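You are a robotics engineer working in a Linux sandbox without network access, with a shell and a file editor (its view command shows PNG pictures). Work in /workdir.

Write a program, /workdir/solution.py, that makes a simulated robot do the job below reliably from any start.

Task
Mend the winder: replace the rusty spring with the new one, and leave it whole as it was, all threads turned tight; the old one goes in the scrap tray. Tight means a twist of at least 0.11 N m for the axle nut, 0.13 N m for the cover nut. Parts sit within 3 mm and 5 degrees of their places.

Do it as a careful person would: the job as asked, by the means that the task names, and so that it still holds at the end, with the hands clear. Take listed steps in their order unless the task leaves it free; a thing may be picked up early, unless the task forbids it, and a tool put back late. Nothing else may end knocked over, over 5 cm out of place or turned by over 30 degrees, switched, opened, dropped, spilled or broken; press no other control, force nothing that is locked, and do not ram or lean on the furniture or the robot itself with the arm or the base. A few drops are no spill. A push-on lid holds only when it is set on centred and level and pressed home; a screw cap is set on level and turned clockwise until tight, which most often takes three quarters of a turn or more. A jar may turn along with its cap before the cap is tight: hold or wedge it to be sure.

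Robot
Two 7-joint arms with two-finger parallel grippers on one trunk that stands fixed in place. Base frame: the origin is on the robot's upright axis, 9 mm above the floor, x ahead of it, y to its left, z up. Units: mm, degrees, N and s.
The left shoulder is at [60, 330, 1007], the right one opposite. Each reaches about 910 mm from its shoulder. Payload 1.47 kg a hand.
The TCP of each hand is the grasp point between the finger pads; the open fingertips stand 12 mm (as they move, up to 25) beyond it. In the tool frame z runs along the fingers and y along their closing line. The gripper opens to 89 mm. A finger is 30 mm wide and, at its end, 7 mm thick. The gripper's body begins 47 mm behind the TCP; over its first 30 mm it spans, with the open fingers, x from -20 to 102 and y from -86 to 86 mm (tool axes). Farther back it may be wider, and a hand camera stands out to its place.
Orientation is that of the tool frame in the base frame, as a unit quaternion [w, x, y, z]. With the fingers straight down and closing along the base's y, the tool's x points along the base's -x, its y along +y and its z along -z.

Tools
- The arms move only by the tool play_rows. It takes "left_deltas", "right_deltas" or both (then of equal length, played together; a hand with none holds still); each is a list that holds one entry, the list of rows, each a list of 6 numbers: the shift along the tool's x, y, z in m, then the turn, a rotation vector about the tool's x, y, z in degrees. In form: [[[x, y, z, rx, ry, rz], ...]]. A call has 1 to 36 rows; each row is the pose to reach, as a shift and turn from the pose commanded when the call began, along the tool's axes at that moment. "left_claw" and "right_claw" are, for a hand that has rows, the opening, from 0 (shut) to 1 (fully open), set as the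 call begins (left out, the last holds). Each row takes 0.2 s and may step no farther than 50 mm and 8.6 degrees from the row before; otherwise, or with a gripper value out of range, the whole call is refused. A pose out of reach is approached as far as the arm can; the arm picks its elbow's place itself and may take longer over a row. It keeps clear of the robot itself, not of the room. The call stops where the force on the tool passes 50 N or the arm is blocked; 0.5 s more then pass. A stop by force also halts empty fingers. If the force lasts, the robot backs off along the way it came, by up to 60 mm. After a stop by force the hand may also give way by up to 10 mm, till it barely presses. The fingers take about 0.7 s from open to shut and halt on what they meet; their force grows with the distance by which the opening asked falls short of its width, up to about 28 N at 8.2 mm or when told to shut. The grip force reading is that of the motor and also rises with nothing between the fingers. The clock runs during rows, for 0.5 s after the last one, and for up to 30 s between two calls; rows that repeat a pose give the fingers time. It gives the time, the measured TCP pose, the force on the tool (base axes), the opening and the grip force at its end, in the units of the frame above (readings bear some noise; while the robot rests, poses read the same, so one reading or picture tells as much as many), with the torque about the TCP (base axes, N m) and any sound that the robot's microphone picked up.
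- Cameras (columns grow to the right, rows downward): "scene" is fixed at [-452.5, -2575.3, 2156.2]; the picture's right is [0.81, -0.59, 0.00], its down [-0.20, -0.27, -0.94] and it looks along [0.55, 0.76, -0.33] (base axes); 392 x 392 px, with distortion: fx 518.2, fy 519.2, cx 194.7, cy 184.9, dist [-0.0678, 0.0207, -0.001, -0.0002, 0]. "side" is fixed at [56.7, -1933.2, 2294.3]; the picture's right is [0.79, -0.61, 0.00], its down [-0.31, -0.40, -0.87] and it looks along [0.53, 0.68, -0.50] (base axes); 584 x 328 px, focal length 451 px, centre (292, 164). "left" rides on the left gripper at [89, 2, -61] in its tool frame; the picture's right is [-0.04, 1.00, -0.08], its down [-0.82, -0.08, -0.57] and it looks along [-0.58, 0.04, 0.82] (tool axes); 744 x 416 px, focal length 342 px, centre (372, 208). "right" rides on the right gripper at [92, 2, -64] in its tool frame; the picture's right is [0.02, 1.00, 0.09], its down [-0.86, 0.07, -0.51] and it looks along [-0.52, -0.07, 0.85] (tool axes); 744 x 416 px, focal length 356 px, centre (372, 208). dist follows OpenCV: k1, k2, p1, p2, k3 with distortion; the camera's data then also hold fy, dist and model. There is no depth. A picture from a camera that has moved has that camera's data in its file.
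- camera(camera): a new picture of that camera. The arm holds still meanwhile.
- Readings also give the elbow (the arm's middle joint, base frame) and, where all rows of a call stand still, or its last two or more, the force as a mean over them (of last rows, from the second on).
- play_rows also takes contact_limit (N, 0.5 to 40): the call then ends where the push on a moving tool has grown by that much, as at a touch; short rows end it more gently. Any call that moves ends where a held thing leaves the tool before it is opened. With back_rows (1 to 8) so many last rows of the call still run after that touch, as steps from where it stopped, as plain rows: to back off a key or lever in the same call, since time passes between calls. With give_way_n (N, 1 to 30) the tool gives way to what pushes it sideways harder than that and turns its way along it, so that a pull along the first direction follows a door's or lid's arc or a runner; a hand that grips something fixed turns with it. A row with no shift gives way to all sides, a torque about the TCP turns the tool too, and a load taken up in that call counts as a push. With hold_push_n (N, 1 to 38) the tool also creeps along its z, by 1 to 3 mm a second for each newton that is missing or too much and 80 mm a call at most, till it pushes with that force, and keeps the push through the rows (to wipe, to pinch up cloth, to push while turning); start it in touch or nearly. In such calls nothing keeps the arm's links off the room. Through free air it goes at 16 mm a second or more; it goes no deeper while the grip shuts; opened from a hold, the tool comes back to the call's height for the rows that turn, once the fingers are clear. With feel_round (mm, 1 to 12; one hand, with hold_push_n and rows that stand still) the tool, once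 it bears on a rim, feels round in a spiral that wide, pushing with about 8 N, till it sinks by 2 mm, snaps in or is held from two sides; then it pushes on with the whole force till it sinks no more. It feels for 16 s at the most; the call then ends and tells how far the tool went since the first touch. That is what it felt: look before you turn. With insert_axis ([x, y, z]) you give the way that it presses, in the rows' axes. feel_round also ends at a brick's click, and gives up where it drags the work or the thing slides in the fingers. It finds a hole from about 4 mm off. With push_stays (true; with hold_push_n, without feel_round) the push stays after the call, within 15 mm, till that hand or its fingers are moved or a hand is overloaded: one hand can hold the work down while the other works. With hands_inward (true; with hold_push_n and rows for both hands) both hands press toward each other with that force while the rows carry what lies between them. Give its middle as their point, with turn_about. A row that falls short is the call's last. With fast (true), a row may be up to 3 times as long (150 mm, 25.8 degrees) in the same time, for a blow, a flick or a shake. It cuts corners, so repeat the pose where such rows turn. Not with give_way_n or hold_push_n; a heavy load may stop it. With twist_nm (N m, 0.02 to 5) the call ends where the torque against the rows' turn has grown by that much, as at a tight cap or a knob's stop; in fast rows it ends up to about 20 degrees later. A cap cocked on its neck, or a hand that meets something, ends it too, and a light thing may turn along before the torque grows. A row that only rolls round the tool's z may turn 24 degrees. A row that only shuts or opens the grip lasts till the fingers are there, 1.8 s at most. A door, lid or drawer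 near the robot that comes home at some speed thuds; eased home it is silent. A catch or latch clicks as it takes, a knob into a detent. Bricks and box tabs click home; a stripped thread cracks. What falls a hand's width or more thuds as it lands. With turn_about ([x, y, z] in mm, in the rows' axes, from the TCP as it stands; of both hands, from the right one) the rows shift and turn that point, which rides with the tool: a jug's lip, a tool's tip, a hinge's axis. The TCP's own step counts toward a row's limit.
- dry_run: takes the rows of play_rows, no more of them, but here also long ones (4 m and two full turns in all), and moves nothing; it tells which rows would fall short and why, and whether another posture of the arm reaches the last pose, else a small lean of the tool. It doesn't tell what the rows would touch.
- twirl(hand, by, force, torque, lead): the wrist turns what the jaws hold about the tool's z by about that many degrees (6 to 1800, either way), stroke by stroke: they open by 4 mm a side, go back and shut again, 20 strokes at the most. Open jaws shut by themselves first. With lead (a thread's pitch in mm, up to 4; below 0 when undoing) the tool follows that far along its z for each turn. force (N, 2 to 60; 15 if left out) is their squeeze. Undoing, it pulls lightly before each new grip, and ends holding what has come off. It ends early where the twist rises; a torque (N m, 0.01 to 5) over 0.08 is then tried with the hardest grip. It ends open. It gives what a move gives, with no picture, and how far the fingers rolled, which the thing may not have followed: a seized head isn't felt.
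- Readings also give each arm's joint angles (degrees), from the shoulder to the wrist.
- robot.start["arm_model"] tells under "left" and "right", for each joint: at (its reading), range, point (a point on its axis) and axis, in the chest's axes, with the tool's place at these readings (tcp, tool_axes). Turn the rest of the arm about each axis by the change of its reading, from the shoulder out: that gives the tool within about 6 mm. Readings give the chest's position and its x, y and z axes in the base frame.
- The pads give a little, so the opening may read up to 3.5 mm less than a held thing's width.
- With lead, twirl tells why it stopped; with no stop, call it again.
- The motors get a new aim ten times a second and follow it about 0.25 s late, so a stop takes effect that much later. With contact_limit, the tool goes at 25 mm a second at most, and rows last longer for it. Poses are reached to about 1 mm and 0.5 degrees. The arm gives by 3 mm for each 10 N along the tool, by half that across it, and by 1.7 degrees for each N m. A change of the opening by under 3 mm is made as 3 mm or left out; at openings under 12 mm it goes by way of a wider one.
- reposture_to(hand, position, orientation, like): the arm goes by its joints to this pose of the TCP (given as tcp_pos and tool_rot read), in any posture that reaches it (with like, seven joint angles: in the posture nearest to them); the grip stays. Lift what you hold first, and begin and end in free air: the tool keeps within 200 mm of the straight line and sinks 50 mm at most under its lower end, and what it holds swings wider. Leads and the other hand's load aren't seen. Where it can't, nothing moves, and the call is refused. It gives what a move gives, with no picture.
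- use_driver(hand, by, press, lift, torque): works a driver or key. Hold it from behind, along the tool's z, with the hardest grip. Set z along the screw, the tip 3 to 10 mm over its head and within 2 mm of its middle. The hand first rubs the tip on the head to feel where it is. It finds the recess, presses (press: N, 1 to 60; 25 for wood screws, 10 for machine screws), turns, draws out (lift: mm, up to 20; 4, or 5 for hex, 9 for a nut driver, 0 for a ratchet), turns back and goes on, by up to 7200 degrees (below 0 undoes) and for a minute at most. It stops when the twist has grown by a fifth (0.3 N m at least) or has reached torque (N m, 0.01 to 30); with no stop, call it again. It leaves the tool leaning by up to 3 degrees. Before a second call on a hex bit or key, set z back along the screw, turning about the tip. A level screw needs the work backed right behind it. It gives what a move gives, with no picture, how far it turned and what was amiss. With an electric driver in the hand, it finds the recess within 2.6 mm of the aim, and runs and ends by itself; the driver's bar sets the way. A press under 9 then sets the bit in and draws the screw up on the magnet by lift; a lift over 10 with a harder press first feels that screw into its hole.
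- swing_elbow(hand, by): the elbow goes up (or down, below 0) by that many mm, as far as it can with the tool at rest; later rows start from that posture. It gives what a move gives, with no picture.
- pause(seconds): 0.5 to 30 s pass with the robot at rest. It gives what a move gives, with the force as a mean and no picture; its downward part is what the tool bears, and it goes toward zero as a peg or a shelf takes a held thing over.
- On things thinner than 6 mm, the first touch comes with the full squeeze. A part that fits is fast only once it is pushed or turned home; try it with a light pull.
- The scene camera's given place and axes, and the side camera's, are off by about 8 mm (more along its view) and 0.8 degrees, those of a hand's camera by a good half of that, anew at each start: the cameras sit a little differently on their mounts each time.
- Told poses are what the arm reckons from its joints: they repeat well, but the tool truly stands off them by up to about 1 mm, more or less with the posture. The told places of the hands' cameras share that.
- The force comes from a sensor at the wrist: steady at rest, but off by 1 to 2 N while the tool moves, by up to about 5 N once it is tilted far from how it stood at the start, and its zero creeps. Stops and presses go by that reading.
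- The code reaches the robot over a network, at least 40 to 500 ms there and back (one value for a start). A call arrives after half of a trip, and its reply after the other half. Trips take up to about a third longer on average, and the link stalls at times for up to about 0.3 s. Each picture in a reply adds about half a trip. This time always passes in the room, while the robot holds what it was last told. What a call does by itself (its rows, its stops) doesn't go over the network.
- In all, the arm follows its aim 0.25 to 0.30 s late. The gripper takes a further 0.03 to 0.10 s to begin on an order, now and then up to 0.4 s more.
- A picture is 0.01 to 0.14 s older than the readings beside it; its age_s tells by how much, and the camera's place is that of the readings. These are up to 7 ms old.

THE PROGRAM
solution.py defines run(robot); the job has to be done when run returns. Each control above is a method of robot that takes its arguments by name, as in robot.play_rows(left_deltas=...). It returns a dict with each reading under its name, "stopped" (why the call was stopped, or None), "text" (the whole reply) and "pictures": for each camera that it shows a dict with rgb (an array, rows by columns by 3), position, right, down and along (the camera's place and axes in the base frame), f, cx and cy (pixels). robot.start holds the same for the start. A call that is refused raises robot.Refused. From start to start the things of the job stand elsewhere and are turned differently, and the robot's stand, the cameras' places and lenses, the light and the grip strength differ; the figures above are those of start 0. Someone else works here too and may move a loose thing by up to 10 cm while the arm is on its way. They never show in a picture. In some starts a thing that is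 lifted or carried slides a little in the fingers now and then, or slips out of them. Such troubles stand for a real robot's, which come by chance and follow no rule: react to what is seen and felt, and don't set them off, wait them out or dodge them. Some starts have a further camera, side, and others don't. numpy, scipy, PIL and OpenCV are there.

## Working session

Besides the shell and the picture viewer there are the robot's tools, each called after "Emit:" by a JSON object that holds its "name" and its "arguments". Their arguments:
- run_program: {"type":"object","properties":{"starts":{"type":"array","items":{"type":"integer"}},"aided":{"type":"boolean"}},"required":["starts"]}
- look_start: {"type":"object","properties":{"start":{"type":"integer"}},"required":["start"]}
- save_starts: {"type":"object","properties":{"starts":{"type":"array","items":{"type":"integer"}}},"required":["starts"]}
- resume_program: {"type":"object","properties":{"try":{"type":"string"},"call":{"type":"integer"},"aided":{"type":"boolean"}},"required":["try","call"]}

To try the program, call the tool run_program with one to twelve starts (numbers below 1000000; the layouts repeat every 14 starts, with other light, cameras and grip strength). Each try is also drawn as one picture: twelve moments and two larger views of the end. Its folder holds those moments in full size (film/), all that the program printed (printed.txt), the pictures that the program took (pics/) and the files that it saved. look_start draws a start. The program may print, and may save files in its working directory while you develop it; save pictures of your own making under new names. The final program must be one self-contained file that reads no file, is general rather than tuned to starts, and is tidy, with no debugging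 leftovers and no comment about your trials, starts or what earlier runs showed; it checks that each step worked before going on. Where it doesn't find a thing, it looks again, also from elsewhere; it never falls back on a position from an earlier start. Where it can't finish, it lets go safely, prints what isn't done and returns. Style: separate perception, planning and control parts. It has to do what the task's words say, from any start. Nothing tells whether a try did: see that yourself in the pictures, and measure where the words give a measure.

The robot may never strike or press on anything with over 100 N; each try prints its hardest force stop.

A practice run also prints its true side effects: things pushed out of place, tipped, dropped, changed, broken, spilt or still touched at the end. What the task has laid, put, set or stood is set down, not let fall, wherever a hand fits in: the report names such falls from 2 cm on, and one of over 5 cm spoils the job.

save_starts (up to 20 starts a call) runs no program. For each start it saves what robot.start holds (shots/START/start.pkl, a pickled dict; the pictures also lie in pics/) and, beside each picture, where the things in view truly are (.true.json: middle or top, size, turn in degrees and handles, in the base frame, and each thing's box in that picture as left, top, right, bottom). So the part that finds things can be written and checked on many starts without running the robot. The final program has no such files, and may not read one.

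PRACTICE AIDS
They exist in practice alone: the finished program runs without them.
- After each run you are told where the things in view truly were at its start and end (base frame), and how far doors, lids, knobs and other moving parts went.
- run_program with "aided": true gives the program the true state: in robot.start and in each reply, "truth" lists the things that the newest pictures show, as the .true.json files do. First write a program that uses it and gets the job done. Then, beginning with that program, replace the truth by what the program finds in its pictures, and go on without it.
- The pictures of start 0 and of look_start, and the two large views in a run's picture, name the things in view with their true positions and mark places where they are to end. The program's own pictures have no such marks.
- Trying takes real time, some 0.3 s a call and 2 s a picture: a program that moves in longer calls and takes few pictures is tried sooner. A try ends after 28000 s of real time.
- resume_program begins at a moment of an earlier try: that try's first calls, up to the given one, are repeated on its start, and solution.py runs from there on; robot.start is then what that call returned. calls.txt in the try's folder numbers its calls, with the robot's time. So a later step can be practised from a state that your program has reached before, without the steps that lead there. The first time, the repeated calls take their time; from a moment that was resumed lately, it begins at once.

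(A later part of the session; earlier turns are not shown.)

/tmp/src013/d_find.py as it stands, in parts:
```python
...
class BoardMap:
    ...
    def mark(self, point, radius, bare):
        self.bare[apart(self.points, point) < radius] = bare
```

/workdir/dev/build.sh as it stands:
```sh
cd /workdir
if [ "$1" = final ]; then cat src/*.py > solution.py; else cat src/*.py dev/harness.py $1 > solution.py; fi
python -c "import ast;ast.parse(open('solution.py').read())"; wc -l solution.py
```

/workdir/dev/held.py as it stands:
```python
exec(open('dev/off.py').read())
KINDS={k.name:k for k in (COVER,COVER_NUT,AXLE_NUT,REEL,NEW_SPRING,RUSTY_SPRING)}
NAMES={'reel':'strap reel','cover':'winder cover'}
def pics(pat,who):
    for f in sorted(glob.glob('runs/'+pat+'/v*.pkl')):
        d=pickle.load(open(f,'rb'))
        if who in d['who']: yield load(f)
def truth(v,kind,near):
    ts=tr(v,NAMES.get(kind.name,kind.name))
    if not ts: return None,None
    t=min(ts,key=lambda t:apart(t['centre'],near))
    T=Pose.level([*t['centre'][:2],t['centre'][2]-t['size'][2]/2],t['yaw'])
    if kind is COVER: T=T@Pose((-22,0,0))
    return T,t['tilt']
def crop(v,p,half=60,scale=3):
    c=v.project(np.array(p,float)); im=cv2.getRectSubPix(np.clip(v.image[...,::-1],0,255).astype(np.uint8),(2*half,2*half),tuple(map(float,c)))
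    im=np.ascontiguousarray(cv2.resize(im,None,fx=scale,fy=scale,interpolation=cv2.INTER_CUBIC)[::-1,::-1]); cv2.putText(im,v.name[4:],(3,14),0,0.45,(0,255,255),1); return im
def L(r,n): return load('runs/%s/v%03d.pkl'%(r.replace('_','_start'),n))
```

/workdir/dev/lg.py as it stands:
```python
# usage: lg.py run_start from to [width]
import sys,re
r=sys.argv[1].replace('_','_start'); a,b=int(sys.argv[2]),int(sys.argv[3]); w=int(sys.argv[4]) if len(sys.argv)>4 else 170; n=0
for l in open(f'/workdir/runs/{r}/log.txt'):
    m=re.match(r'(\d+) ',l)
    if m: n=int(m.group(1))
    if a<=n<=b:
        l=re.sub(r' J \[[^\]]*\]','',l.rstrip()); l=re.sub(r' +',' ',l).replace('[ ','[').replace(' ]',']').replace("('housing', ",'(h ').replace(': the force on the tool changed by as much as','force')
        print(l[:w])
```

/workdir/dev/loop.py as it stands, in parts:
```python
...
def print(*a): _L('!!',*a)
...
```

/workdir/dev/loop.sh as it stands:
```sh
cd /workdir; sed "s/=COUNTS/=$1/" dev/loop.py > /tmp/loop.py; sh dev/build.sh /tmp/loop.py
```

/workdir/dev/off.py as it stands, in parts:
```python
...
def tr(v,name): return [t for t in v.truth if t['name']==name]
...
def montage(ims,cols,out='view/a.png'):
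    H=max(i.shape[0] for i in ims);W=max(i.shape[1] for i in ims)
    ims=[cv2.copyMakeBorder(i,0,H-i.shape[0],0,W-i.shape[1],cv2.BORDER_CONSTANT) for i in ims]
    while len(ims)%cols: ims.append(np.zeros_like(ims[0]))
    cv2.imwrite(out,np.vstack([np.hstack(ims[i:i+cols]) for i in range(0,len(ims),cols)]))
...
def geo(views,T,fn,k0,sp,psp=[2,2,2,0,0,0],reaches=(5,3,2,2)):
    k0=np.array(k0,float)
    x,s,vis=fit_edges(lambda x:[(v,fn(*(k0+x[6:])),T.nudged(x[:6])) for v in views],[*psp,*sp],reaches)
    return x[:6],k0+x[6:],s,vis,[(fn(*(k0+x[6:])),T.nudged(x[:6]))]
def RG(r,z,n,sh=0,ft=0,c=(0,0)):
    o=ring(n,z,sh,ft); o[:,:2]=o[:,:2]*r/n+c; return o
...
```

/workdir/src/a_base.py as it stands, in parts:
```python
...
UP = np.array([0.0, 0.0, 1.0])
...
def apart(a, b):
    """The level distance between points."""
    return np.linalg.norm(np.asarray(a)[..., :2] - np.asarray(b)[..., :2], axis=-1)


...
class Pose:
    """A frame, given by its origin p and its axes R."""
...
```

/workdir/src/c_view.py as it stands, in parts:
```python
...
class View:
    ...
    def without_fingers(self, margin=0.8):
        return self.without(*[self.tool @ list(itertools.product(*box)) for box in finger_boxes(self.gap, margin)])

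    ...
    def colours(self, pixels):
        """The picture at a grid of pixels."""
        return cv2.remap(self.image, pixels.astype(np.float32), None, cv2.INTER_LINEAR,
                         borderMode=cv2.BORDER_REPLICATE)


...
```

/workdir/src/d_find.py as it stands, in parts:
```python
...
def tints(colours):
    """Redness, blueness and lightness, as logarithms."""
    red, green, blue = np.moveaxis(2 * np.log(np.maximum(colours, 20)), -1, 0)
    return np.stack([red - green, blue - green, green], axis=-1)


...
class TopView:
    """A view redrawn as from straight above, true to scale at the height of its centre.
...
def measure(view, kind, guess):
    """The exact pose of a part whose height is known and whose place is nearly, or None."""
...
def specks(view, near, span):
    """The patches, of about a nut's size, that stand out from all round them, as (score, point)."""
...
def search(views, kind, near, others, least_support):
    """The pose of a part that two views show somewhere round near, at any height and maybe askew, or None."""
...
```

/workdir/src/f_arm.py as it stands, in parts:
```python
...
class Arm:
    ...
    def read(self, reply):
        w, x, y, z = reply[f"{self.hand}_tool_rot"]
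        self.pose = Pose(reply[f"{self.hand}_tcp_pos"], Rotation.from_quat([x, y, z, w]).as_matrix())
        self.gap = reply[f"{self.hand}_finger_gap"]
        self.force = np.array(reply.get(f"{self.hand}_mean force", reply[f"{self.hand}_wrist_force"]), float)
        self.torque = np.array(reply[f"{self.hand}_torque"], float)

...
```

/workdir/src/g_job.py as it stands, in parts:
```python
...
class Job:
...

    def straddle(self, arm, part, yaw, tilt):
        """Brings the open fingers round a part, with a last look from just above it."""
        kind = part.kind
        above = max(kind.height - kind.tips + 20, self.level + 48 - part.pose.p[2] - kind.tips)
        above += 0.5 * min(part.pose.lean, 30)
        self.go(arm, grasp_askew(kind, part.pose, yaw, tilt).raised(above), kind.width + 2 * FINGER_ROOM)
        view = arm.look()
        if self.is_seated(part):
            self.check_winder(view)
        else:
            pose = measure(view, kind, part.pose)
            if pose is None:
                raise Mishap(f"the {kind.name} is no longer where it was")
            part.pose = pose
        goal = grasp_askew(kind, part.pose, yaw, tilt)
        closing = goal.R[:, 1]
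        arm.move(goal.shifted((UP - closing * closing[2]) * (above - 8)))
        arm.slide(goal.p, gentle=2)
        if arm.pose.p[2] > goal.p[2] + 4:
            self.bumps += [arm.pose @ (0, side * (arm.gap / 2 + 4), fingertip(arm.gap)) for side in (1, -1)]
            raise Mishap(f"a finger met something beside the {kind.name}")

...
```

Emit:
{"name": "run_program", "arguments": {"starts": [0,1,3,4,6,9,11,21], "aided": true}}

```text
start 0: the program ran to its end; ended at 117 s after 54 calls; force stops 0; side effects: winder nut0 is still touched; picture: runs/020_start0/film.png
truly, at the start (base frame, mm): new spring middle [815.0, -34.0, 742.0], turned -58.0 degrees; winder cover middle [734.0, 125.0, 773.0], turned -88.0 degrees; cover nut middle [691.0, 186.0, 781.0], turned -88.0 degrees; cover nut middle [776.0, 64.0, 781.0], turned 180.0 degrees; winder scrap top [733.0, -119.0, 740.0], turned 111.0 degrees; winder work board middle [694.0, 124.0, 733.0], turned -88.0 degrees; winder housing middle [734.0, 125.0, 761.0], turned -88.0 degrees; scrap tray middle [733.0, -119.0, 748.0], turned 111.0 degrees
truly, at the end (base frame, mm): new spring middle [815.0, -34.0, 742.0], turned -58.0 degrees; winder cover middle [734.0, 126.0, 773.0], turned -89.0 degrees; cover nut middle [691.0, 186.0, 792.0], turned -26.0 degrees; cover nut middle [776.0, 65.0, 781.0], turned 179.0 degrees; winder scrap top [733.0, -119.0, 740.0], turned 111.0 degrees; winder housing middle [734.0, 126.0, 761.0], turned -89.0 degrees; winder work board middle [694.0, 124.0, 733.0], turned -88.0 degrees; shutter winder leaflet middle [1007.0, 113.0, 853.0], turned -89.0 degrees; scrap tray middle [733.0, -119.0, 748.0], turned 111.0 degrees

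*a:_L('   spot',a[2].name,r))
                                               ^^^^^^^^^
AttributeError: 'numpy.ndarray' object has no attribute 'name'

start 1: the program ran to its end; ended at 110 s after 56 calls; force stops 0; side effects: winder nut0 is still touched; picture: runs/020_start1/film.png
truly, at the start (base frame, mm): new spring middle [654.0, -69.0, 758.0], turned -44.0 degrees; winder cover middle [730.0, 93.0, 789.0], turned -88.0 degrees; cover nut middle [687.0, 154.0, 797.0], turned -88.0 degrees; cover nut middle [773.0, 33.0, 797.0], turned -88.0 degrees; winder scrap top [719.0, -176.0, 756.0], turned -83.0 degrees; scrap tray middle [719.0, -176.0, 764.0], turned -83.0 degrees; winder work board middle [690.0, 92.0, 749.0], turned -88.0 degrees; winder housing middle [730.0, 93.0, 777.0], turned -88.0 degrees
truly, at the end (base frame, mm): new spring middle [654.0, -69.0, 758.0], turned -44.0 degrees; winder cover middle [730.0, 93.0, 789.0], turned -88.0 degrees; cover nut middle [686.0, 153.0, 808.0], turned -25.0 degrees; cover nut middle [773.0, 33.0, 797.0], turned -88.0 degrees; winder scrap top [719.0, -176.0, 756.0], turned -83.0 degrees; winder housing middle [730.0, 93.0, 777.0], turned -88.0 degrees; winder work board middle [690.0, 92.0, 749.0], turned -88.0 degrees; scrap tray middle [719.0, -176.0, 764.0], turned -83.0 degrees; shutter winder leaflet middle [1001.0, 84.0, 869.0], turned -84.0 degrees

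*a:_L('   spot',a[2].name,r))
                                               ^^^^^^^^^
AttributeError: 'numpy.ndarray' object has no attribute 'name'

start 3: the program ran to its end; ended at 93 s after 45 calls; force stops 0; side effects: winder nut0 is still touched; picture: runs/020_start3/film.png
truly, at the start (base frame, mm): new spring middle [640.0, 1.0, 759.0], turned 97.0 degrees; winder cover middle [736.0, 146.0, 791.0], turned -92.0 degrees; cover nut middle [697.0, 209.0, 799.0], turned 32.0 degrees; winder scrap top [819.0, -114.0, 757.0], turned 152.0 degrees; winder work board middle [696.0, 147.0, 750.0], turned -92.0 degrees; winder housing middle [736.0, 145.0, 778.0], turned -92.0 degrees; scrap tray middle [819.0, -114.0, 765.0], turned 152.0 degrees
truly, at the end (base frame, mm): new spring middle [640.0, 1.0, 759.0], turned 97.0 degrees; winder cover middle [735.0, 146.0, 791.0], turned -92.0 degrees; cover nut middle [697.0, 210.0, 810.0], turned 111.0 degrees; cover nut middle [774.0, 82.0, 799.0], turned 173.0 degrees; winder scrap top [819.0, -114.0, 757.0], turned 152.0 degrees; winder housing middle [735.0, 146.0, 778.0], turned -92.0 degrees; winder work board middle [696.0, 147.0, 750.0], turned -92.0 degrees; shutter winder leaflet middle [1000.0, 130.0, 870.0], turned -92.0 degrees; scrap tray middle [819.0, -114.0, 765.0], turned 152.0 degrees

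*a:_L('   spot',a[2].name,r))
                                               ^^^^^^^^^
AttributeError: 'numpy.ndarray' object has no attribute 'name'

start 4: the program ran to its end; ended at 123 s after 64 calls; force stops 0; side effects: winder nut0 is still touched; picture: runs/020_start4/film.png
truly, at the start (base frame, mm): new spring middle [821.0, -20.0, 747.0], turned -89.0 degrees; winder cover middle [720.0, 97.0, 779.0], turned -90.0 degrees; cover nut middle [679.0, 159.0, 786.0], turned -90.0 degrees; cover nut middle [761.0, 35.0, 788.0], turned -132.0 degrees; winder scrap top [692.0, -150.0, 745.0], turned -98.0 degrees; scrap tray middle [692.0, -150.0, 753.0], turned -98.0 degrees; winder work board middle [680.0, 97.0, 738.0], turned -90.0 degrees
truly, at the end (base frame, mm): new spring middle [821.0, -20.0, 747.0], turned -89.0 degrees; winder cover middle [721.0, 96.0, 779.0], turned -90.0 degrees; cover nut middle [679.0, 158.0, 798.0], turned -32.0 degrees; winder scrap top [692.0, -150.0, 745.0], turned -98.0 degrees; winder housing middle [720.0, 96.0, 766.0], turned -90.0 degrees; winder work board middle [680.0, 97.0, 738.0], turned -90.0 degrees; shutter winder leaflet middle [968.0, 132.0, 859.0], turned -93.0 degrees; scrap tray middle [692.0, -150.0, 753.0], turned -98.0 degrees

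*a:_L('   spot',a[2].name,r))
                                               ^^^^^^^^^
AttributeError: 'numpy.ndarray' object has no attribute 'name'

start 6: the program ran to its end; ended at 131 s after 56 calls; force stops 0; side effects: winder nut0 is still touched; picture: runs/020_start6/film.png
truly, at the start (base frame, mm): new spring middle [645.0, 82.0, 744.0], turned 133.0 degrees; winder cover middle [737.0, 119.0, 775.0], turned -87.0 degrees; cover nut middle [692.0, 178.0, 783.0], turned -87.0 degrees; cover nut middle [782.0, 59.0, 784.0], turned -8.0 degrees; winder scrap top [756.0, -132.0, 742.0], turned -88.0 degrees; winder work board middle [697.0, 116.0, 735.0], turned -87.0 degrees; winder housing middle [737.0, 119.0, 763.0], turned -87.0 degrees
truly, at the end (base frame, mm): new spring middle [645.0, 82.0, 744.0], turned 133.0 degrees; winder cover middle [737.0, 119.0, 775.0], turned -87.0 degrees; cover nut middle [691.0, 178.0, 793.0], turned -25.0 degrees; cover nut middle [782.0, 60.0, 784.0], turned -8.0 degrees; winder scrap top [756.0, -132.0, 742.0], turned -88.0 degrees; winder housing middle [737.0, 119.0, 763.0], turned -87.0 degrees; winder work board middle [697.0, 116.0, 735.0], turned -87.0 degrees; shutter winder leaflet middle [1018.0, 131.0, 855.0], turned -85.0 degrees; scrap tray middle [756.0, -132.0, 750.0], turned -88.0 degrees

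*a:_L('   spot',a[2].name,r))
                                               ^^^^^^^^^
AttributeError: 'numpy.ndarray' object has no attribute 'name'

start 9: the program ran to its end; ended at 102 s after 47 calls; force stops 0; side effects: winder nut0 is still touched; picture: runs/020_start9/film.png
truly, at the start (base frame, mm): new spring middle [624.0, 75.0, 752.0], turned -121.0 degrees; winder cover middle [745.0, 123.0, 784.0], turned -83.0 degrees; cover nut middle [697.0, 180.0, 792.0], turned 61.0 degrees; cover nut middle [793.0, 66.0, 791.0], turned 52.0 degrees; winder scrap top [744.0, -140.0, 750.0], turned 168.0 degrees; winder work board middle [705.0, 118.0, 743.0], turned -83.0 degrees; winder housing middle [745.0, 123.0, 771.0], turned -83.0 degrees
truly, at the end (base frame, mm): new spring middle [624.0, 75.0, 752.0], turned -121.0 degrees; winder cover middle [745.0, 123.0, 784.0], turned -83.0 degrees; cover nut middle [696.0, 180.0, 802.0], turned 145.0 degrees; cover nut middle [793.0, 66.0, 791.0], turned 52.0 degrees; winder scrap top [744.0, -140.0, 750.0], turned 168.0 degrees; winder housing middle [745.0, 123.0, 771.0], turned -83.0 degrees; winder work board middle [705.0, 118.0, 743.0], turned -83.0 degrees; scrap tray middle [744.0, -140.0, 758.0], turned 168.0 degrees; shutter winder leaflet middle [1028.0, 114.0, 864.0], turned -78.0 degrees

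*a:_L('   spot',a[2].name,r))
                                               ^^^^^^^^^
AttributeError: 'numpy.ndarray' object has no attribute 'name'

start 11: the program ran to its end; ended at 114 s after 56 calls; force stops 0; side effects: winder nut0 is still touched; picture: runs/020_start11/film.png
truly, at the start (base frame, mm): new spring middle [694.0, -20.0, 758.0], turned 87.0 degrees; winder cover middle [723.0, 113.0, 789.0], turned -88.0 degrees; cover nut middle [680.0, 173.0, 797.0], turned -88.0 degrees; cover nut middle [766.0, 53.0, 798.0], turned 100.0 degrees; winder scrap top [732.0, -128.0, 756.0], turned 104.0 degrees; scrap tray middle [732.0, -128.0, 764.0], turned 104.0 degrees; winder work board middle [683.0, 112.0, 749.0], turned -88.0 degrees; winder housing middle [723.0, 113.0, 777.0], turned -88.0 degrees
truly, at the end (base frame, mm): new spring middle [694.0, -20.0, 758.0], turned 87.0 degrees; winder cover middle [723.0, 113.0, 789.0], turned -88.0 degrees; cover nut middle [680.0, 174.0, 808.0], turned -28.0 degrees; winder scrap top [732.0, -128.0, 756.0], turned 104.0 degrees; winder housing middle [723.0, 113.0, 777.0], turned -88.0 degrees; winder work board middle [683.0, 112.0, 749.0], turned -88.0 degrees; scrap tray middle [732.0, -128.0, 764.0], turned 104.0 degrees; shutter winder leaflet middle [1027.0, 84.0, 870.0], turned -104.0 degrees

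*a:_L('   spot',a[2].name,r))
                                               ^^^^^^^^^
AttributeError: 'numpy.ndarray' object has no attribute 'name'

start 21: the program ran to its end; ended at 102 s after 47 calls; force stops 0; side effects: winder nut0 is still touched; picture: runs/020_start21/film.png
truly, at the start (base frame, mm): new spring middle [725.0, -86.0, 748.0], turned 164.0 degrees; winder cover middle [708.0, 66.0, 779.0], turned -83.0 degrees; cover nut middle [660.0, 122.0, 788.0], turned -34.0 degrees; cover nut middle [756.0, 9.0, 787.0], turned -83.0 degrees; winder scrap top [752.0, -179.0, 746.0], turned 12.0 degrees; scrap tray middle [752.0, -179.0, 754.0], turned 12.0 degrees; winder work board middle [669.0, 61.0, 739.0], turned -83.0 degrees; winder housing middle [708.0, 66.0, 767.0], turned -83.0 degrees
truly, at the end (base frame, mm): new spring middle [725.0, -86.0, 748.0], turned 164.0 degrees; winder cover middle [708.0, 66.0, 779.0], turned -84.0 degrees; cover nut middle [661.0, 122.0, 798.0], turned 54.0 degrees; cover nut middle [756.0, 9.0, 787.0], turned -84.0 degrees; winder scrap top [752.0, -179.0, 746.0], turned 12.0 degrees; winder housing middle [708.0, 66.0, 767.0], turned -84.0 degrees; winder work board middle [669.0, 61.0, 739.0], turned -83.0 degrees; scrap tray middle [752.0, -179.0, 754.0], turned 12.0 degrees; shutter winder leaflet middle [1015.0, 3.0, 859.0], turned -77.0 degrees

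*a:_L('   spot',a[2].name,r))
                                               ^^^^^^^^^
AttributeError: 'numpy.ndarray' object has no attribute 'name'
```

```bash
cd /workdir && sed -i "s/_L('   spot',a\[2\].name,r)/_L('   spot',a[3].name,r)/" dev/harness.py && sh dev/loop.sh "[9,0,0,10,0,0,0]"; rm -rf runs/020_*
```

```text
1885 solution.py
```

Emit:
{"name": "run_program", "arguments": {"starts": [3,6,21], "aided": true}}

```text
start 3: the program ran to its end; ended at 812 s after 520 calls; force stops 0; side effects: none; picture: runs/021_start3/film.png
truly, at the start (base frame, mm): new spring middle [640.0, 1.0, 759.0], turned 97.0 degrees; winder cover middle [736.0, 146.0, 791.0], turned -92.0 degrees; cover nut middle [697.0, 209.0, 799.0], turned 32.0 degrees; winder scrap top [819.0, -114.0, 757.0], turned 152.0 degrees; winder work board middle [696.0, 147.0, 750.0], turned -92.0 degrees; winder housing middle [736.0, 145.0, 778.0], turned -92.0 degrees; scrap tray middle [819.0, -114.0, 765.0], turned 152.0 degrees
truly, at the end (base frame, mm): new spring middle [640.0, 1.0, 759.0], turned 97.0 degrees; strap reel middle [737.0, 168.0, 782.0], turned -91.0 degrees; guide roller middle [704.0, 97.0, 769.0], turned -93.0 degrees; guide roller middle [736.0, 95.0, 769.0], turned -92.0 degrees; winder cover middle [749.0, 322.0, 774.0], turned -93.0 degrees; axle nut middle [698.0, 124.0, 762.0], turned 126.0 degrees; cover nut middle [635.0, 77.0, 759.0], turned 106.0 degrees; cover nut middle [597.0, 48.0, 759.0], turned 162.0 degrees; winder scrap top [819.0, -114.0, 757.0], turned 152.0 degrees; winder housing middle [736.0, 146.0, 778.0], turned -92.0 degrees; winder work board middle [696.0, 147.0, 750.0], turned -92.0 degrees; scrap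 tray middle [819.0, -114.0, 765.0], turned 152.0 degrees; shutter winder leaflet middle [1000.0, 130.0, 870.0], turned -92.0 degrees
|cove 0 90 0 0 0 0 0 0 0 |axle 0 0 0 0 180 FAIL(v101)

start 6: the program ran to its end; ended at 924 s after 417 calls; force stops 0; side effects: none; picture: runs/021_start6/film.png
truly, at the start (base frame, mm): new spring middle [645.0, 82.0, 744.0], turned 133.0 degrees; winder cover middle [737.0, 119.0, 775.0], turned -87.0 degrees; cover nut middle [692.0, 178.0, 783.0], turned -87.0 degrees; cover nut middle [782.0, 59.0, 784.0], turned -8.0 degrees; winder scrap top [756.0, -132.0, 742.0], turned -88.0 degrees; winder work board middle [697.0, 116.0, 735.0], turned -87.0 degrees; winder housing middle [737.0, 119.0, 763.0], turned -87.0 degrees
truly, at the end (base frame, mm): new spring middle [646.0, 82.0, 744.0], turned 133.0 degrees; strap reel middle [735.0, 141.0, 767.0], turned -86.0 degrees; winder cover middle [657.0, 292.0, 759.0], turned -86.0 degrees; axle nut middle [722.0, 269.0, 750.0], turned 124.0 degrees; cover nut middle [747.0, 239.0, 744.0], turned 91.0 degrees; winder scrap top [756.0, -132.0, 742.0], turned -88.0 degrees; winder housing middle [737.0, 119.0, 763.0], turned -87.0 degrees; winder work board middle [697.0, 116.0, 735.0], turned -87.0 degrees; shutter winder leaflet middle [1018.0, 131.0, 855.0], turned -85.0 degrees; scrap tray middle [756.0, -132.0, 750.0], turned -88.0 degrees
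|cove 0 |axle 0 0 90 FAIL(v104)

start 21: the program ran to its end; ended at 1030 s after 541 calls; force stops 0; side effects: none; picture: runs/021_start21/film.png
truly, at the start (base frame, mm): new spring middle [725.0, -86.0, 748.0], turned 164.0 degrees; winder cover middle [708.0, 66.0, 779.0], turned -83.0 degrees; cover nut middle [660.0, 122.0, 788.0], turned -34.0 degrees; cover nut middle [756.0, 9.0, 787.0], turned -83.0 degrees; winder scrap top [752.0, -179.0, 746.0], turned 12.0 degrees; scrap tray middle [752.0, -179.0, 754.0], turned 12.0 degrees; winder work board middle [669.0, 61.0, 739.0], turned -83.0 degrees; winder housing middle [708.0, 66.0, 767.0], turned -83.0 degrees
truly, at the end (base frame, mm): new spring middle [726.0, -87.0, 748.0], turned 164.0 degrees; strap reel middle [706.0, 87.0, 771.0], turned -83.0 degrees; winder cover middle [681.0, 239.0, 763.0], turned -86.0 degrees; axle nut middle [607.0, 201.0, 747.0], turned -90.0 degrees; cover nut middle [601.0, -113.0, 748.0], turned 71.0 degrees; winder scrap top [753.0, -179.0, 746.0], turned 12.0 degrees; winder work board middle [669.0, 61.0, 739.0], turned -83.0 degrees; winder housing middle [709.0, 65.0, 767.0], turned -83.0 degrees; scrap tray middle [753.0, -179.0, 754.0], turned 12.0 degrees; shutter winder leaflet middle [1015.0, 3.0, 859.0], turned -77.0 degrees
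|cove 0 0 180 180 180 FAIL(v53) |axle 0 22 180 180 180 180 FAIL(v107)
```

```bash
cd /workdir; cat > dev/fl.sh <<'E'
# condensed drop-loop log
grep -E "^##|FELL|!!|shove |= search|PIC.*straddle" runs/$(echo $1 | sed 's/_/_start/')/log.txt | grep -v "^[0-9]* t" | sed "s/  */ /g; s/While trying to [a-z ]*: //; s/('housing.*//; s/true \[[^]]*\]//; s/array//g; s/ cpu.*//; s/straddle.*/str/; s/ t [0-9.]*$//; s/\[ /[/g" | awk '{ if ($0 ~ /search.*None/) n++; else { if(n) printf "(none x%d) ", n; n=0; if ($0 ~ /^##/) printf "\n"; printf "%s ;", $0 } }' | cut -c1-${2:-420}
E
sh dev/fl.sh 021_3 330 | tail -16; sh dev/fl.sh 021_6 300 | sed -n '3,4p;15,30p'; cat > /tmp/t.py <<'E'
exec(open('dev/held.py').read())
ims=[]
for r in ('021_3','021_6','021_21'):
    for k in ('cover nut','axle nut'):
        c=[0,0]
        for v in pics(r.replace('_','_start'),''):
            ts=[t for t in tr(v,k) if t['tilt']>(100 if k=='cover nut' else 60)]
            s='straddle' in v.d['who']
            if ts and c[s]<(1 if s else 5+(r=='021_6')):
                c[s]+=1; ims.append(crop(v,ts[0]['centre'],40 if s else 25,3 if s else 4.8))
montage(ims,6,'/tmp/m.png')
E
python /tmp/t.py
```

```text
## 5 drop cover nut call 115 ; FELL cover nut 0 [-2.2 -36.6 39.9] ; = search cover nut [699.9 172.5 790.7] y0.2 l0.0  y125 tilt 0 ERR [-0.1 0.5 -1.3] ;121 PIC v026 str ;
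## 6 drop cover nut call 129 ; FELL cover nut 0 [55.8 -84.3 0.9] ; = search cover nut [650.1 115.8 752.6] y0.1 l0.0  y118 tilt 0 ERR [0.1 -0.2 -0.4] ;135 PIC v029 str ;
## 7 drop cover nut call 143 ; FELL cover nut 0 [12.5 -79.1 0.9] ; = search cover nut [657.2 159.2 751.7] y0.0 l0.0  y114 tilt 0 ERR [0.2 0.2 -1.3] ;149 PIC v032 str ;!! the fingers missed the cover nut. ; = search cover nut [623.3 244.1 750.5] y0.0 l0.0  y113 tilt 0 ERR [-0.7 0.1 -2.5] ;161 PIC v035 str ;
## 8 drop cover nut call 169 ; FELL cover nut 0 [-50.1 -65.6 0.9] ; = search cover nut [672.9 221.2 751.8] y-0.1 l0.0  y93 tilt 0 ERR [-0.1 0.2 -1.2] ;175 PIC v038 str ;192 PIC v040 str ;
## 9 drop cover nut call 200 ; FELL cover nut 0 [-124.3 -86.6 0.9] ; = search cover nut [655.4 295.8 751.4] y0.0 l0.0  y123 tilt 0 ERR [0.4 -0.2 -1.6] ;206 PIC v043 str ;
## 10 drop cover nut call 214 ; FELL cover nut 0 [26. -42.5 39.9] ; = search cover nut [693.3 144.7 790.6] y-0.1 l0.0  y117 tilt 0 ERR [0.3 0.7 -1.4] ;220 PIC v046 str ;
## 11 clear cover nut call 228 ; FELL cover nut 0 [56.4 -50.3 39.9] ; = search cover nut [684.3 114.3 791.1] y-0.2 l0.0  y106 tilt 0 ERR [0.3 0.3 -0.9] ;234 PIC v049 str ;
## 12 take off cover nut call 243 ;247 PIC v051 str ;
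## 13 take off cover call 300 ;304 PIC v053 str ;
## 14 take off axle nut call 313 ;317 PIC v055 str ;
## 15 drop axle nut call 348 ;352 PIC v057 str ;
## 16 drop axle nut call 359 ; FELL axle nut 0 [-187.4 -93.3 0.7] ; = search axle nut [651.5 359.1 751.3] y0.0 l0.0  y-154 tilt 0 ERR [0.5 0.1 -1.2] ;365 PIC v060 str ;
## 17 drop axle nut call 373 ; FELL axle nut 0 [-91.6 -85.2 0.7] ; = search axle nut [655. 262.9 751.3] y0.0 l0.0  y-177 tilt 0 ERR [-0. -0.1 -1.2] ;379 PIC v063 str ;
## 18 drop axle nut call 387 ; FELL axle nut 0 [-79.3 -69.7 0.7] ; = search axle nut [670.4 249.9 752.3] y0.1 l0.0  y-170 tilt 0 ERR [0.4 -0.1 -0.2] ;393 PIC v066 str ;
## 19 drop axle nut call 401 ; FELL axle nut 0 [54. -74. 0.7] ; = search axle nut [660.6 117.4 751.7] y0.0 l0.0  y-155 tilt 0 ERR [0.6 0.4 -0.8] ;407 PIC v069 str ;420 PIC v071 str ;
## 20 drop axle nut call 428 ; FELL axle nut 180 [45.5 -37.4 4.7] ; = search axle nut [697.3 124.2 752.5] y-0.1 l0.0  y126 tilt 180 ERR [0.3 0.2 -4. ] ; shove plan_freeing None ; shove plan_freeing None ;434 PIC v074 str ;!! a finger met something beside the axle nut. ; = search axle nut [697.5 124.3 752.2] y0.0 l0.0  y126 tilt 
## 1 take off cover nut call 17 ;22 PIC v009 str ;
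## 2 drop cover nut call 60 ;64 PIC v011 str ;
## 13 take off cover call 180 ;184 PIC v026 str ;
## 14 take off axle nut call 193 ;197 PIC v028 str ;
## 15 drop axle nut call 228 ;232 PIC v030 str ;
## 16 drop axle nut call 240 ; FELL axle nut 0 [-117.2 25.3 0.9] ; = search axle nut [753. 260.6 736.5] y0.0 l0.0  y-78 tilt 0 ERR [-0. 0.6 -1. ] ;246 PIC v033 str ;
## 17 drop axle nut call 253 ; FELL axle nut 0 [-117.3 24.3 0.9] ; = search axle nut [752.2 260.9 735.9] y-0.0 l0.0  y-74 tilt 0 ERR [0.2 0.9 -1.6] ;259 PIC v036 str ;
## 18 drop axle nut call 267 ; FELL axle nut 90 [-128.2 -5.1 7.9] ;(none x5)  = search axle nut [749.4 245.7 735.3] y-4.4 l35.9  y124 tilt 90 ERR [27.4 -23.3 -9.2] ; shove plan_freeing None ; shove plan_freeing None ;279 PIC v042 str ;!! the axle nut is no longer where it was. ;(none x9)  = search a
```

View /tmp/m.png

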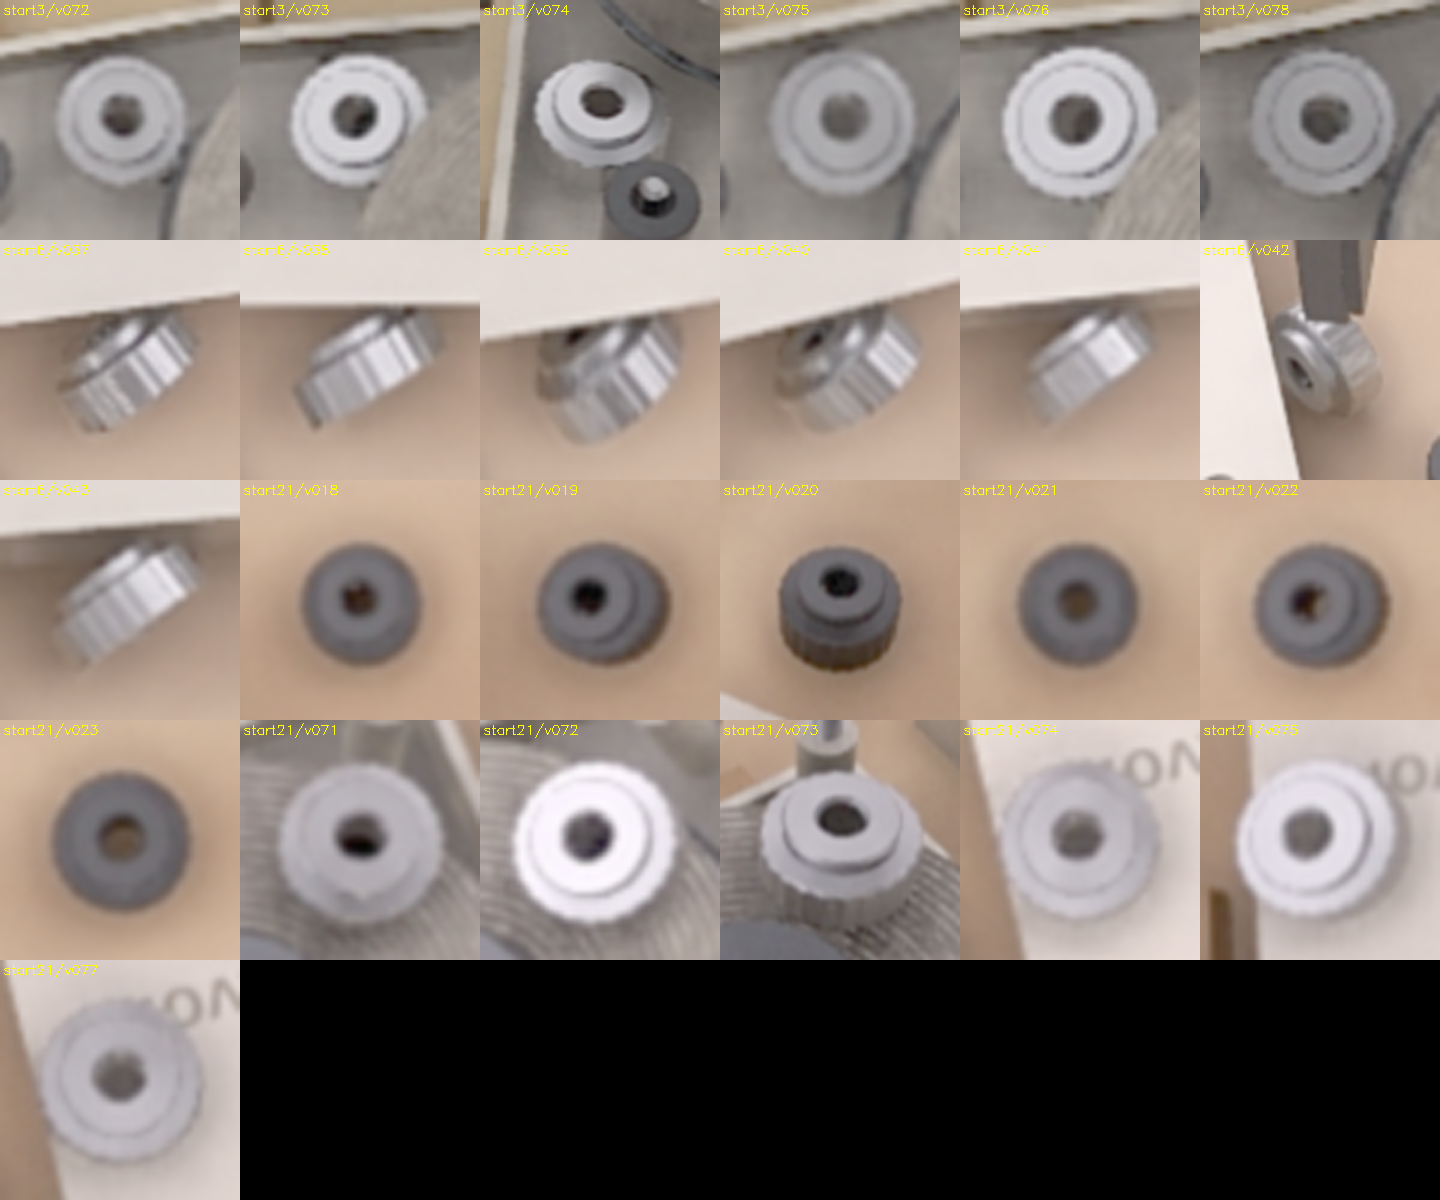

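```bash
cd /workdir && sh dev/fl.sh 021_21 700 | grep -B0 -E "FAIL|met|missed|caught|no room|footing" | cut -c1-600 | head -4; grep '!!' runs/021_start21/log.txt | sed 's/.*: //' | sort | uniq -c; python dev/lg.py 021_6 64 84 110 | grep -E "DROP|FELL|=|##"; cat > /tmp/t.py <<'E'
exec(open('dev/held.py').read())
ims=[]
for r,ns,k in (('018_4',[22,23,24],'axle nut'),('021_6',[37,38,41],'axle nut'),('018_6',[10,12],'cover nut')):
    for n in ns:
        v=L(r,n); t=sorted(tr(v,k),key=lambda t:-t['tilt'])[0]
        top=TopView(v.without_fingers(),np.array(t['centre']),90,0.7)
        dx, dy = (cv2.Sobel(top.colours, cv2.CV_32F, *order) / (8 * .7) for order in ((1, 0), (0, 1)))
        xx, yy, xy = (dx * dx).sum(2), (dy * dy).sum(2), (dx * dy).sum(2)
        w = top.seen / (xx + yy + 30); G=lambda a:cv2.GaussianBlur(a,(0,0),4)
        c=np.hypot(G((xx-yy)*w),G(2*xy*w))-(G(dx*np.sqrt(w)[...,None])**2+G(dy*np.sqrt(w)[...,None])**2).sum(2)**.5
        h=len(c)//2; print(r,n,'%.2f'%c[h-8:h+8,h-8:h+8].max(),'%.2f'%c.max())
        ims.append(np.hstack([top.colours[...,::-1].clip(0,255).astype(np.uint8),cv2.cvtColor((c*600).clip(0,255).astype(np.uint8),cv2.COLOR_GRAY2BGR)]))
montage(ims,3,'/tmp/m.png')
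E
python /tmp/t.py
```

```text
## 6 drop cover nut call 104 ; FELL cover nut 180 [-97.6 -84.1 1.2] ; = search cover nut [611.9 173.7 737.9] y-0.0 l0.0  y-31 tilt 180 ERR [0.9 -0.3 -4.1] ; shove plan_freeing (([611.9, 173.7, 774.7]), 'y90 l0', ([12., 0., 0.])) ;!! the fingers had no room round the cover nut. ;(none x1)  = search cover nut [621.4 173.2 738.3] y-0.0 l0.0  y-31 tilt 180 ERR [0.4 0.2 -3.7] ; shove plan_freeing (([621.4, 173.2, 775. ]), 'y90 l0', ([12., 0., 0.])) ;!! the fingers had no room round the cover nut. ; = search cover nut [633. 173. 738.3] y-0.0 l0.0  y-31 tilt 180 ERR [-0. -0. -3.7] ; shove plan_freein
## 7 drop cover nut call 143 ; FELL cover nut 180 [-89.7 -51.8 1.2] ; = search cover nut [644.7 170.3 737.5] y-0.6 l3.5  y-28 tilt 180 ERR [0.7 0.3 -4.5] ; shove plan_freeing (([644.1, 169.8, 774.2]), 'y90 l0', ([12., 0., 0.])) ;!! the fingers had no room round the cover nut. ; = search cover nut [655.2 169.5 738.2] y-0.6 l0.0  y-28 tilt 180 ERR [0.2 -0.5 -3.8] ; shove plan_freeing (([655.2, 169.5, 774.9]), 'y90 l0', ([12., 0., 0.])) ;!! the fingers had no room round the cover nut. ; = search cover nut [665.2 169.2 738.4] y-0.6 l0.0  y-28 tilt 180 ERR [0.2 0.2 -3.6] ; shove plan_freeing (([665
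--
## 17 drop axle nut call 456 ; FELL axle nut 180 [-44.8 -80.6 0.1] ; = search axle nut [621.9 121.7 737.1] y0.0 l0.0  y-90 tilt 180 ERR [0.9 -0.3 -4.4] ; shove plan_freeing (([625.9, 125.7, 776.5]), 'y45 l20', ([6. , 10.4, 0. ])) ;!! the fingers had no room round the axle nut. ; = search axle nut [627. 131.8 738.4] y0.0 l0.0  y-90 tilt 180 ERR [1. -0.2 -3.1] ;471 PIC v090 str ;!! the axle nut is no longer where it was. ; = search axle nut [626.7 131.6 737.1] y0.0 l0.0  y-90 tilt 180 ERR [0.7 -0.4 -4.4] ; shove plan_freeing (([626.7, 131.6, 772.8]), 'y-15 l0', ([-6. , 10.4, 0. ])) ;!! the finge
      1 !! FAILURE could not drop axle nut
      1 !! FAILURE could not drop cover nut
      1 !! The winder is mended and the rusty spring is in the scrap tray.
      1 a move fell short.
      4 the axle nut is no longer where it was.
      3 the cover nut is no longer where it was.
      8 the fingers had no room round the axle nut.
     10 the fingers had no room round the cover nut.
 = spot10 z737 cover nut [739.6 243.5 736.7] y0.0 l0.0 true [740. 243. 738.] y-27 tilt 0 ERR [-0.4 0.5 -1.3]
 = measure cover nut [739.6 243.5 736.7] y0.0 l0.0 true [740. 243. 738.] y-27 tilt 0 ERR [-0.4 0.5 -1.3]
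 DROP cover nut at [-40. -41. 63.1]
## 3 drop cover nut call 72 t 157.1 cpu 2
 FELL cover nut 0 [-39.5 -41.1 44.9]
 = search cover nut [692.6 179.1 780.5] y-0.6 l5.5 true [692. 178. 781.] y-35 tilt 0 ERR [0.6 1.1 -0.5]
 = winder winder housing [735.3 141.5 735.9] y-86.6 l0.0 true [735.5 139.9 738.] y-86 tilt 0 ERR [-0.2 1.5 -2.
## 4 drop cover nut call 76 t 161.6 cpu 2
 = spot8 z781 cover nut [692.4 178.1 780.5] y0.0 l0.0 true [692. 178. 781.] y-35 tilt 0 ERR [0.4 0.1 -0.5]
## 5 drop cover nut call 78 t 164.6 cpu 2
 = spot8 z781 cover nut [692.4 177.9 780.5] y0.0 l0.0 true [692. 178. 781.] y-35 tilt 0 ERR [0.4 -0.1 -0.5]
## 6 drop cover nut call 80 t 166.3 cpu 2
 = spot8 z781 cover nut [692.4 177.9 780.5] y0.0 l0.0 true [692. 178. 781.] y-35 tilt 0 ERR [0.4 -0.1 -0.5]
## 7 drop cover nut call 82 t 168.2 cpu 2
 = spot8 z781 cover nut [692.4 177.9 780.5] y0.0 l0.0 true [692. 178. 781.] y-35 tilt 0 ERR [0.4 -0.1 -0.5]
## 8 drop cover nut call 84 t 169.8 cpu 2
018_4 22 0.14 0.67
018_4 23 0.22 0.63
018_4 24 0.22 0.63
021_6 37 0.35 0.65
021_6 38 0.39 0.61
021_6 41 0.34 0.64
018_6 10 0.25 0.47
018_6 12 0.17 0.52
```

View /tmp/m.png

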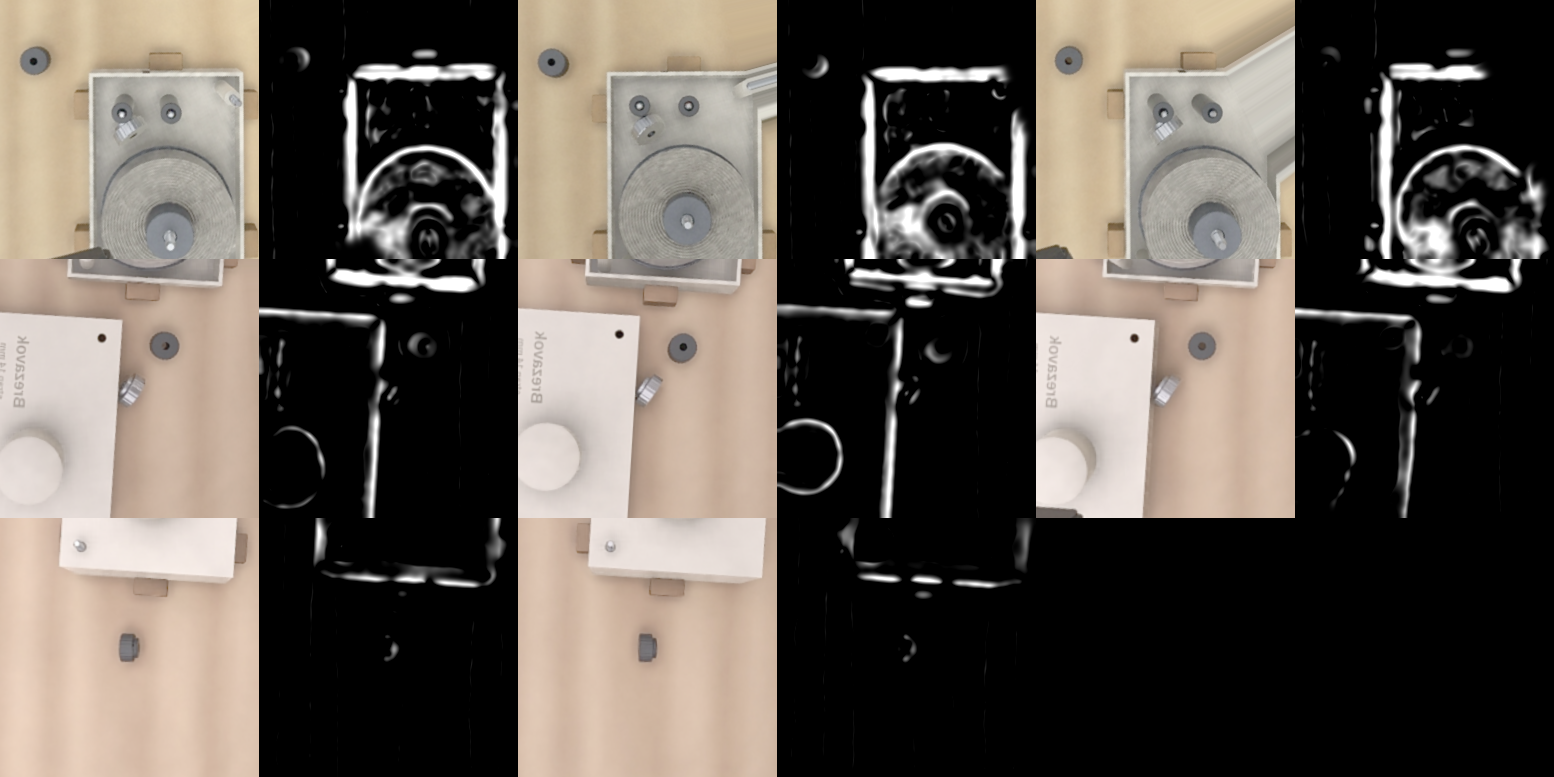

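```bash
cd /workdir && cat > /tmp/t.py <<'E'
exec(open('dev/held.py').read())
def specks2(view, near, span, sig):
    top = TopView(view, near, span, 1.5)
    smooth = cv2.GaussianBlur((top.tints[...,1]-top.tints[...,0]).astype(np.float32), (0, 0), sig)
    xx, yy, xy = (cv2.Sobel(smooth, cv2.CV_32F, *order) for order in ((2, 0), (0, 2), (1, 1)))
    score = (-(xx+yy)/2-np.hypot((xx-yy)/2,xy))*sig**2 * cv2.erode(top.seen.astype(np.uint8), np.ones((9, 9), np.uint8))
    peaks = (score > 0.01) & (score == cv2.dilate(score, np.ones((9, 9), np.uint8)))
    return sorted(zip(score[peaks], top.points[peaks]), key=lambda mark: -mark[0])[:30]
for r,ns,k in (('018_4',range(22,28),'axle nut'),('021_6',range(37,42),'axle nut'),('018_6',[10,12],'cover nut')):
    for n in ns:
        v=L(r,n).without_fingers(); t=sorted(tr(v,k),key=lambda t:-t['tilt'])[0]; c=np.array(t['centre'])
        print(r,n,*[[(i,round(float(s),2),(p-c)[:2].tolist()) for i,(s,p) in enumerate(m) if apart(p,c)<10] for m in (specks(v,c,190),specks2(v,c,190,3),specks2(v,c,190,4))])
for r,n,k in (('021_3',74,'axle nut'),('021_21',73,'axle nut'),('021_21',72,'axle nut'),('021_21',20,'cover nut')):
    v=L(r,n); kind=KINDS[k]; t=sorted(tr(v,k),key=lambda t:-t['tilt'])[0]; T=Pose(np.array(t['centre'])-UP*(kind.height/2+1)); R=kind.face[1]; H=kind.height
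    T=measure(v,kind,T) or T
    fn=lambda rc,zk,rb:np.vstack([RG(rc,H,8),RG(R,zk,10),RG(R,0,10,0,1),RG(rb,H,3,-1)])
    print(r,n,geo([v.without_fingers()],T,fn,[kind.drums[0][0]+.3,H-kind.drums[0][2],kind.face[0]],[1,.5,.3],[2,2,.5,0,0,0],(7,5,3,2,2))[:4])
E
python /tmp/t.py
```

```text
018_4 22 [(17, 2.93, [-4.5, 3.0])] [(12, 0.17, [0.0, -1.5])] [(12, 0.15, [-1.5, -3.0])]
018_4 23 [] [(13, 0.14, [-1.5, -4.5])] [(16, 0.1, [-3.0, -4.5])]
018_4 24 [] [(11, 0.14, [3.0, -1.5])] [(10, 0.15, [1.5, -3.0])]
018_4 25 [] [] []
018_4 26 [(18, 2.89, [-7.5, 1.5])] [(12, 0.19, [-3.0, -3.0])] [(11, 0.19, [-3.0, -4.5])]
018_4 27 [] [(9, 0.19, [-1.5, -3.0])] [(13, 0.14, [-3.0, -3.0])]
021_6 37 [(3, 5.38, [0.0, -9.0])] [(1, 0.37, [1.5, 6.0])] [(1, 0.36, [1.5, 3.0])]
021_6 38 [] [(2, 0.29, [0.0, 4.5])] [(2, 0.31, [1.5, 1.5])]
021_6 39 [(1, 6.29, [0.0, -7.5])] [(0, 0.38, [3.0, 6.0])] [(0, 0.35, [3.0, 4.5])]
021_6 40 [(1, 6.34, [0.0, -7.5])] [(1, 0.41, [0.0, 7.5])] [(1, 0.39, [1.5, 6.0])]
021_6 41 [] [(0, 0.34, [-1.5, 6.0])] [(1, 0.35, [0.0, 4.5])]
018_6 10 [(0, 8.04, [1.5, -1.5])] [(0, 0.5, [0.0, 1.5])] [(0, 0.57, [0.0, 0.0])]
018_6 12 [(0, 7.46, [0.0, 0.0])] [(0, 0.5, [1.5, 1.5])] [(0, 0.56, [0.0, 0.0])]
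021_3 74 (array([0.35, 0.62, 0.04, 0.  , 0.  , 0.  ]), array([8.12, 8.23, 3.49]), np.float64(0.8105263157894737), np.float64(1.0))
021_21 73 (array([ 0.5 , -0.23,  0.76,  0.  ,  0.  ,  0.  ]), array([8.73, 8.06, 3.18]), np.float64(0.8247422680412371), np.float64(1.0))
021_21 72 (array([-0.59, -0.57,  0.47,  0.  ,  0.  ,  0.  ]), array([7.88, 8.24, 3.45]), np.float64(0.9565217391304348), np.float64(1.0))
021_21 20 (array([ 0.05, -0.31,  0.31,  0.  ,  0.  ,  0.  ]), array([6.91, 8.59, 2.69]), np.float64(0.8854166666666666), np.float64(1.0))
```

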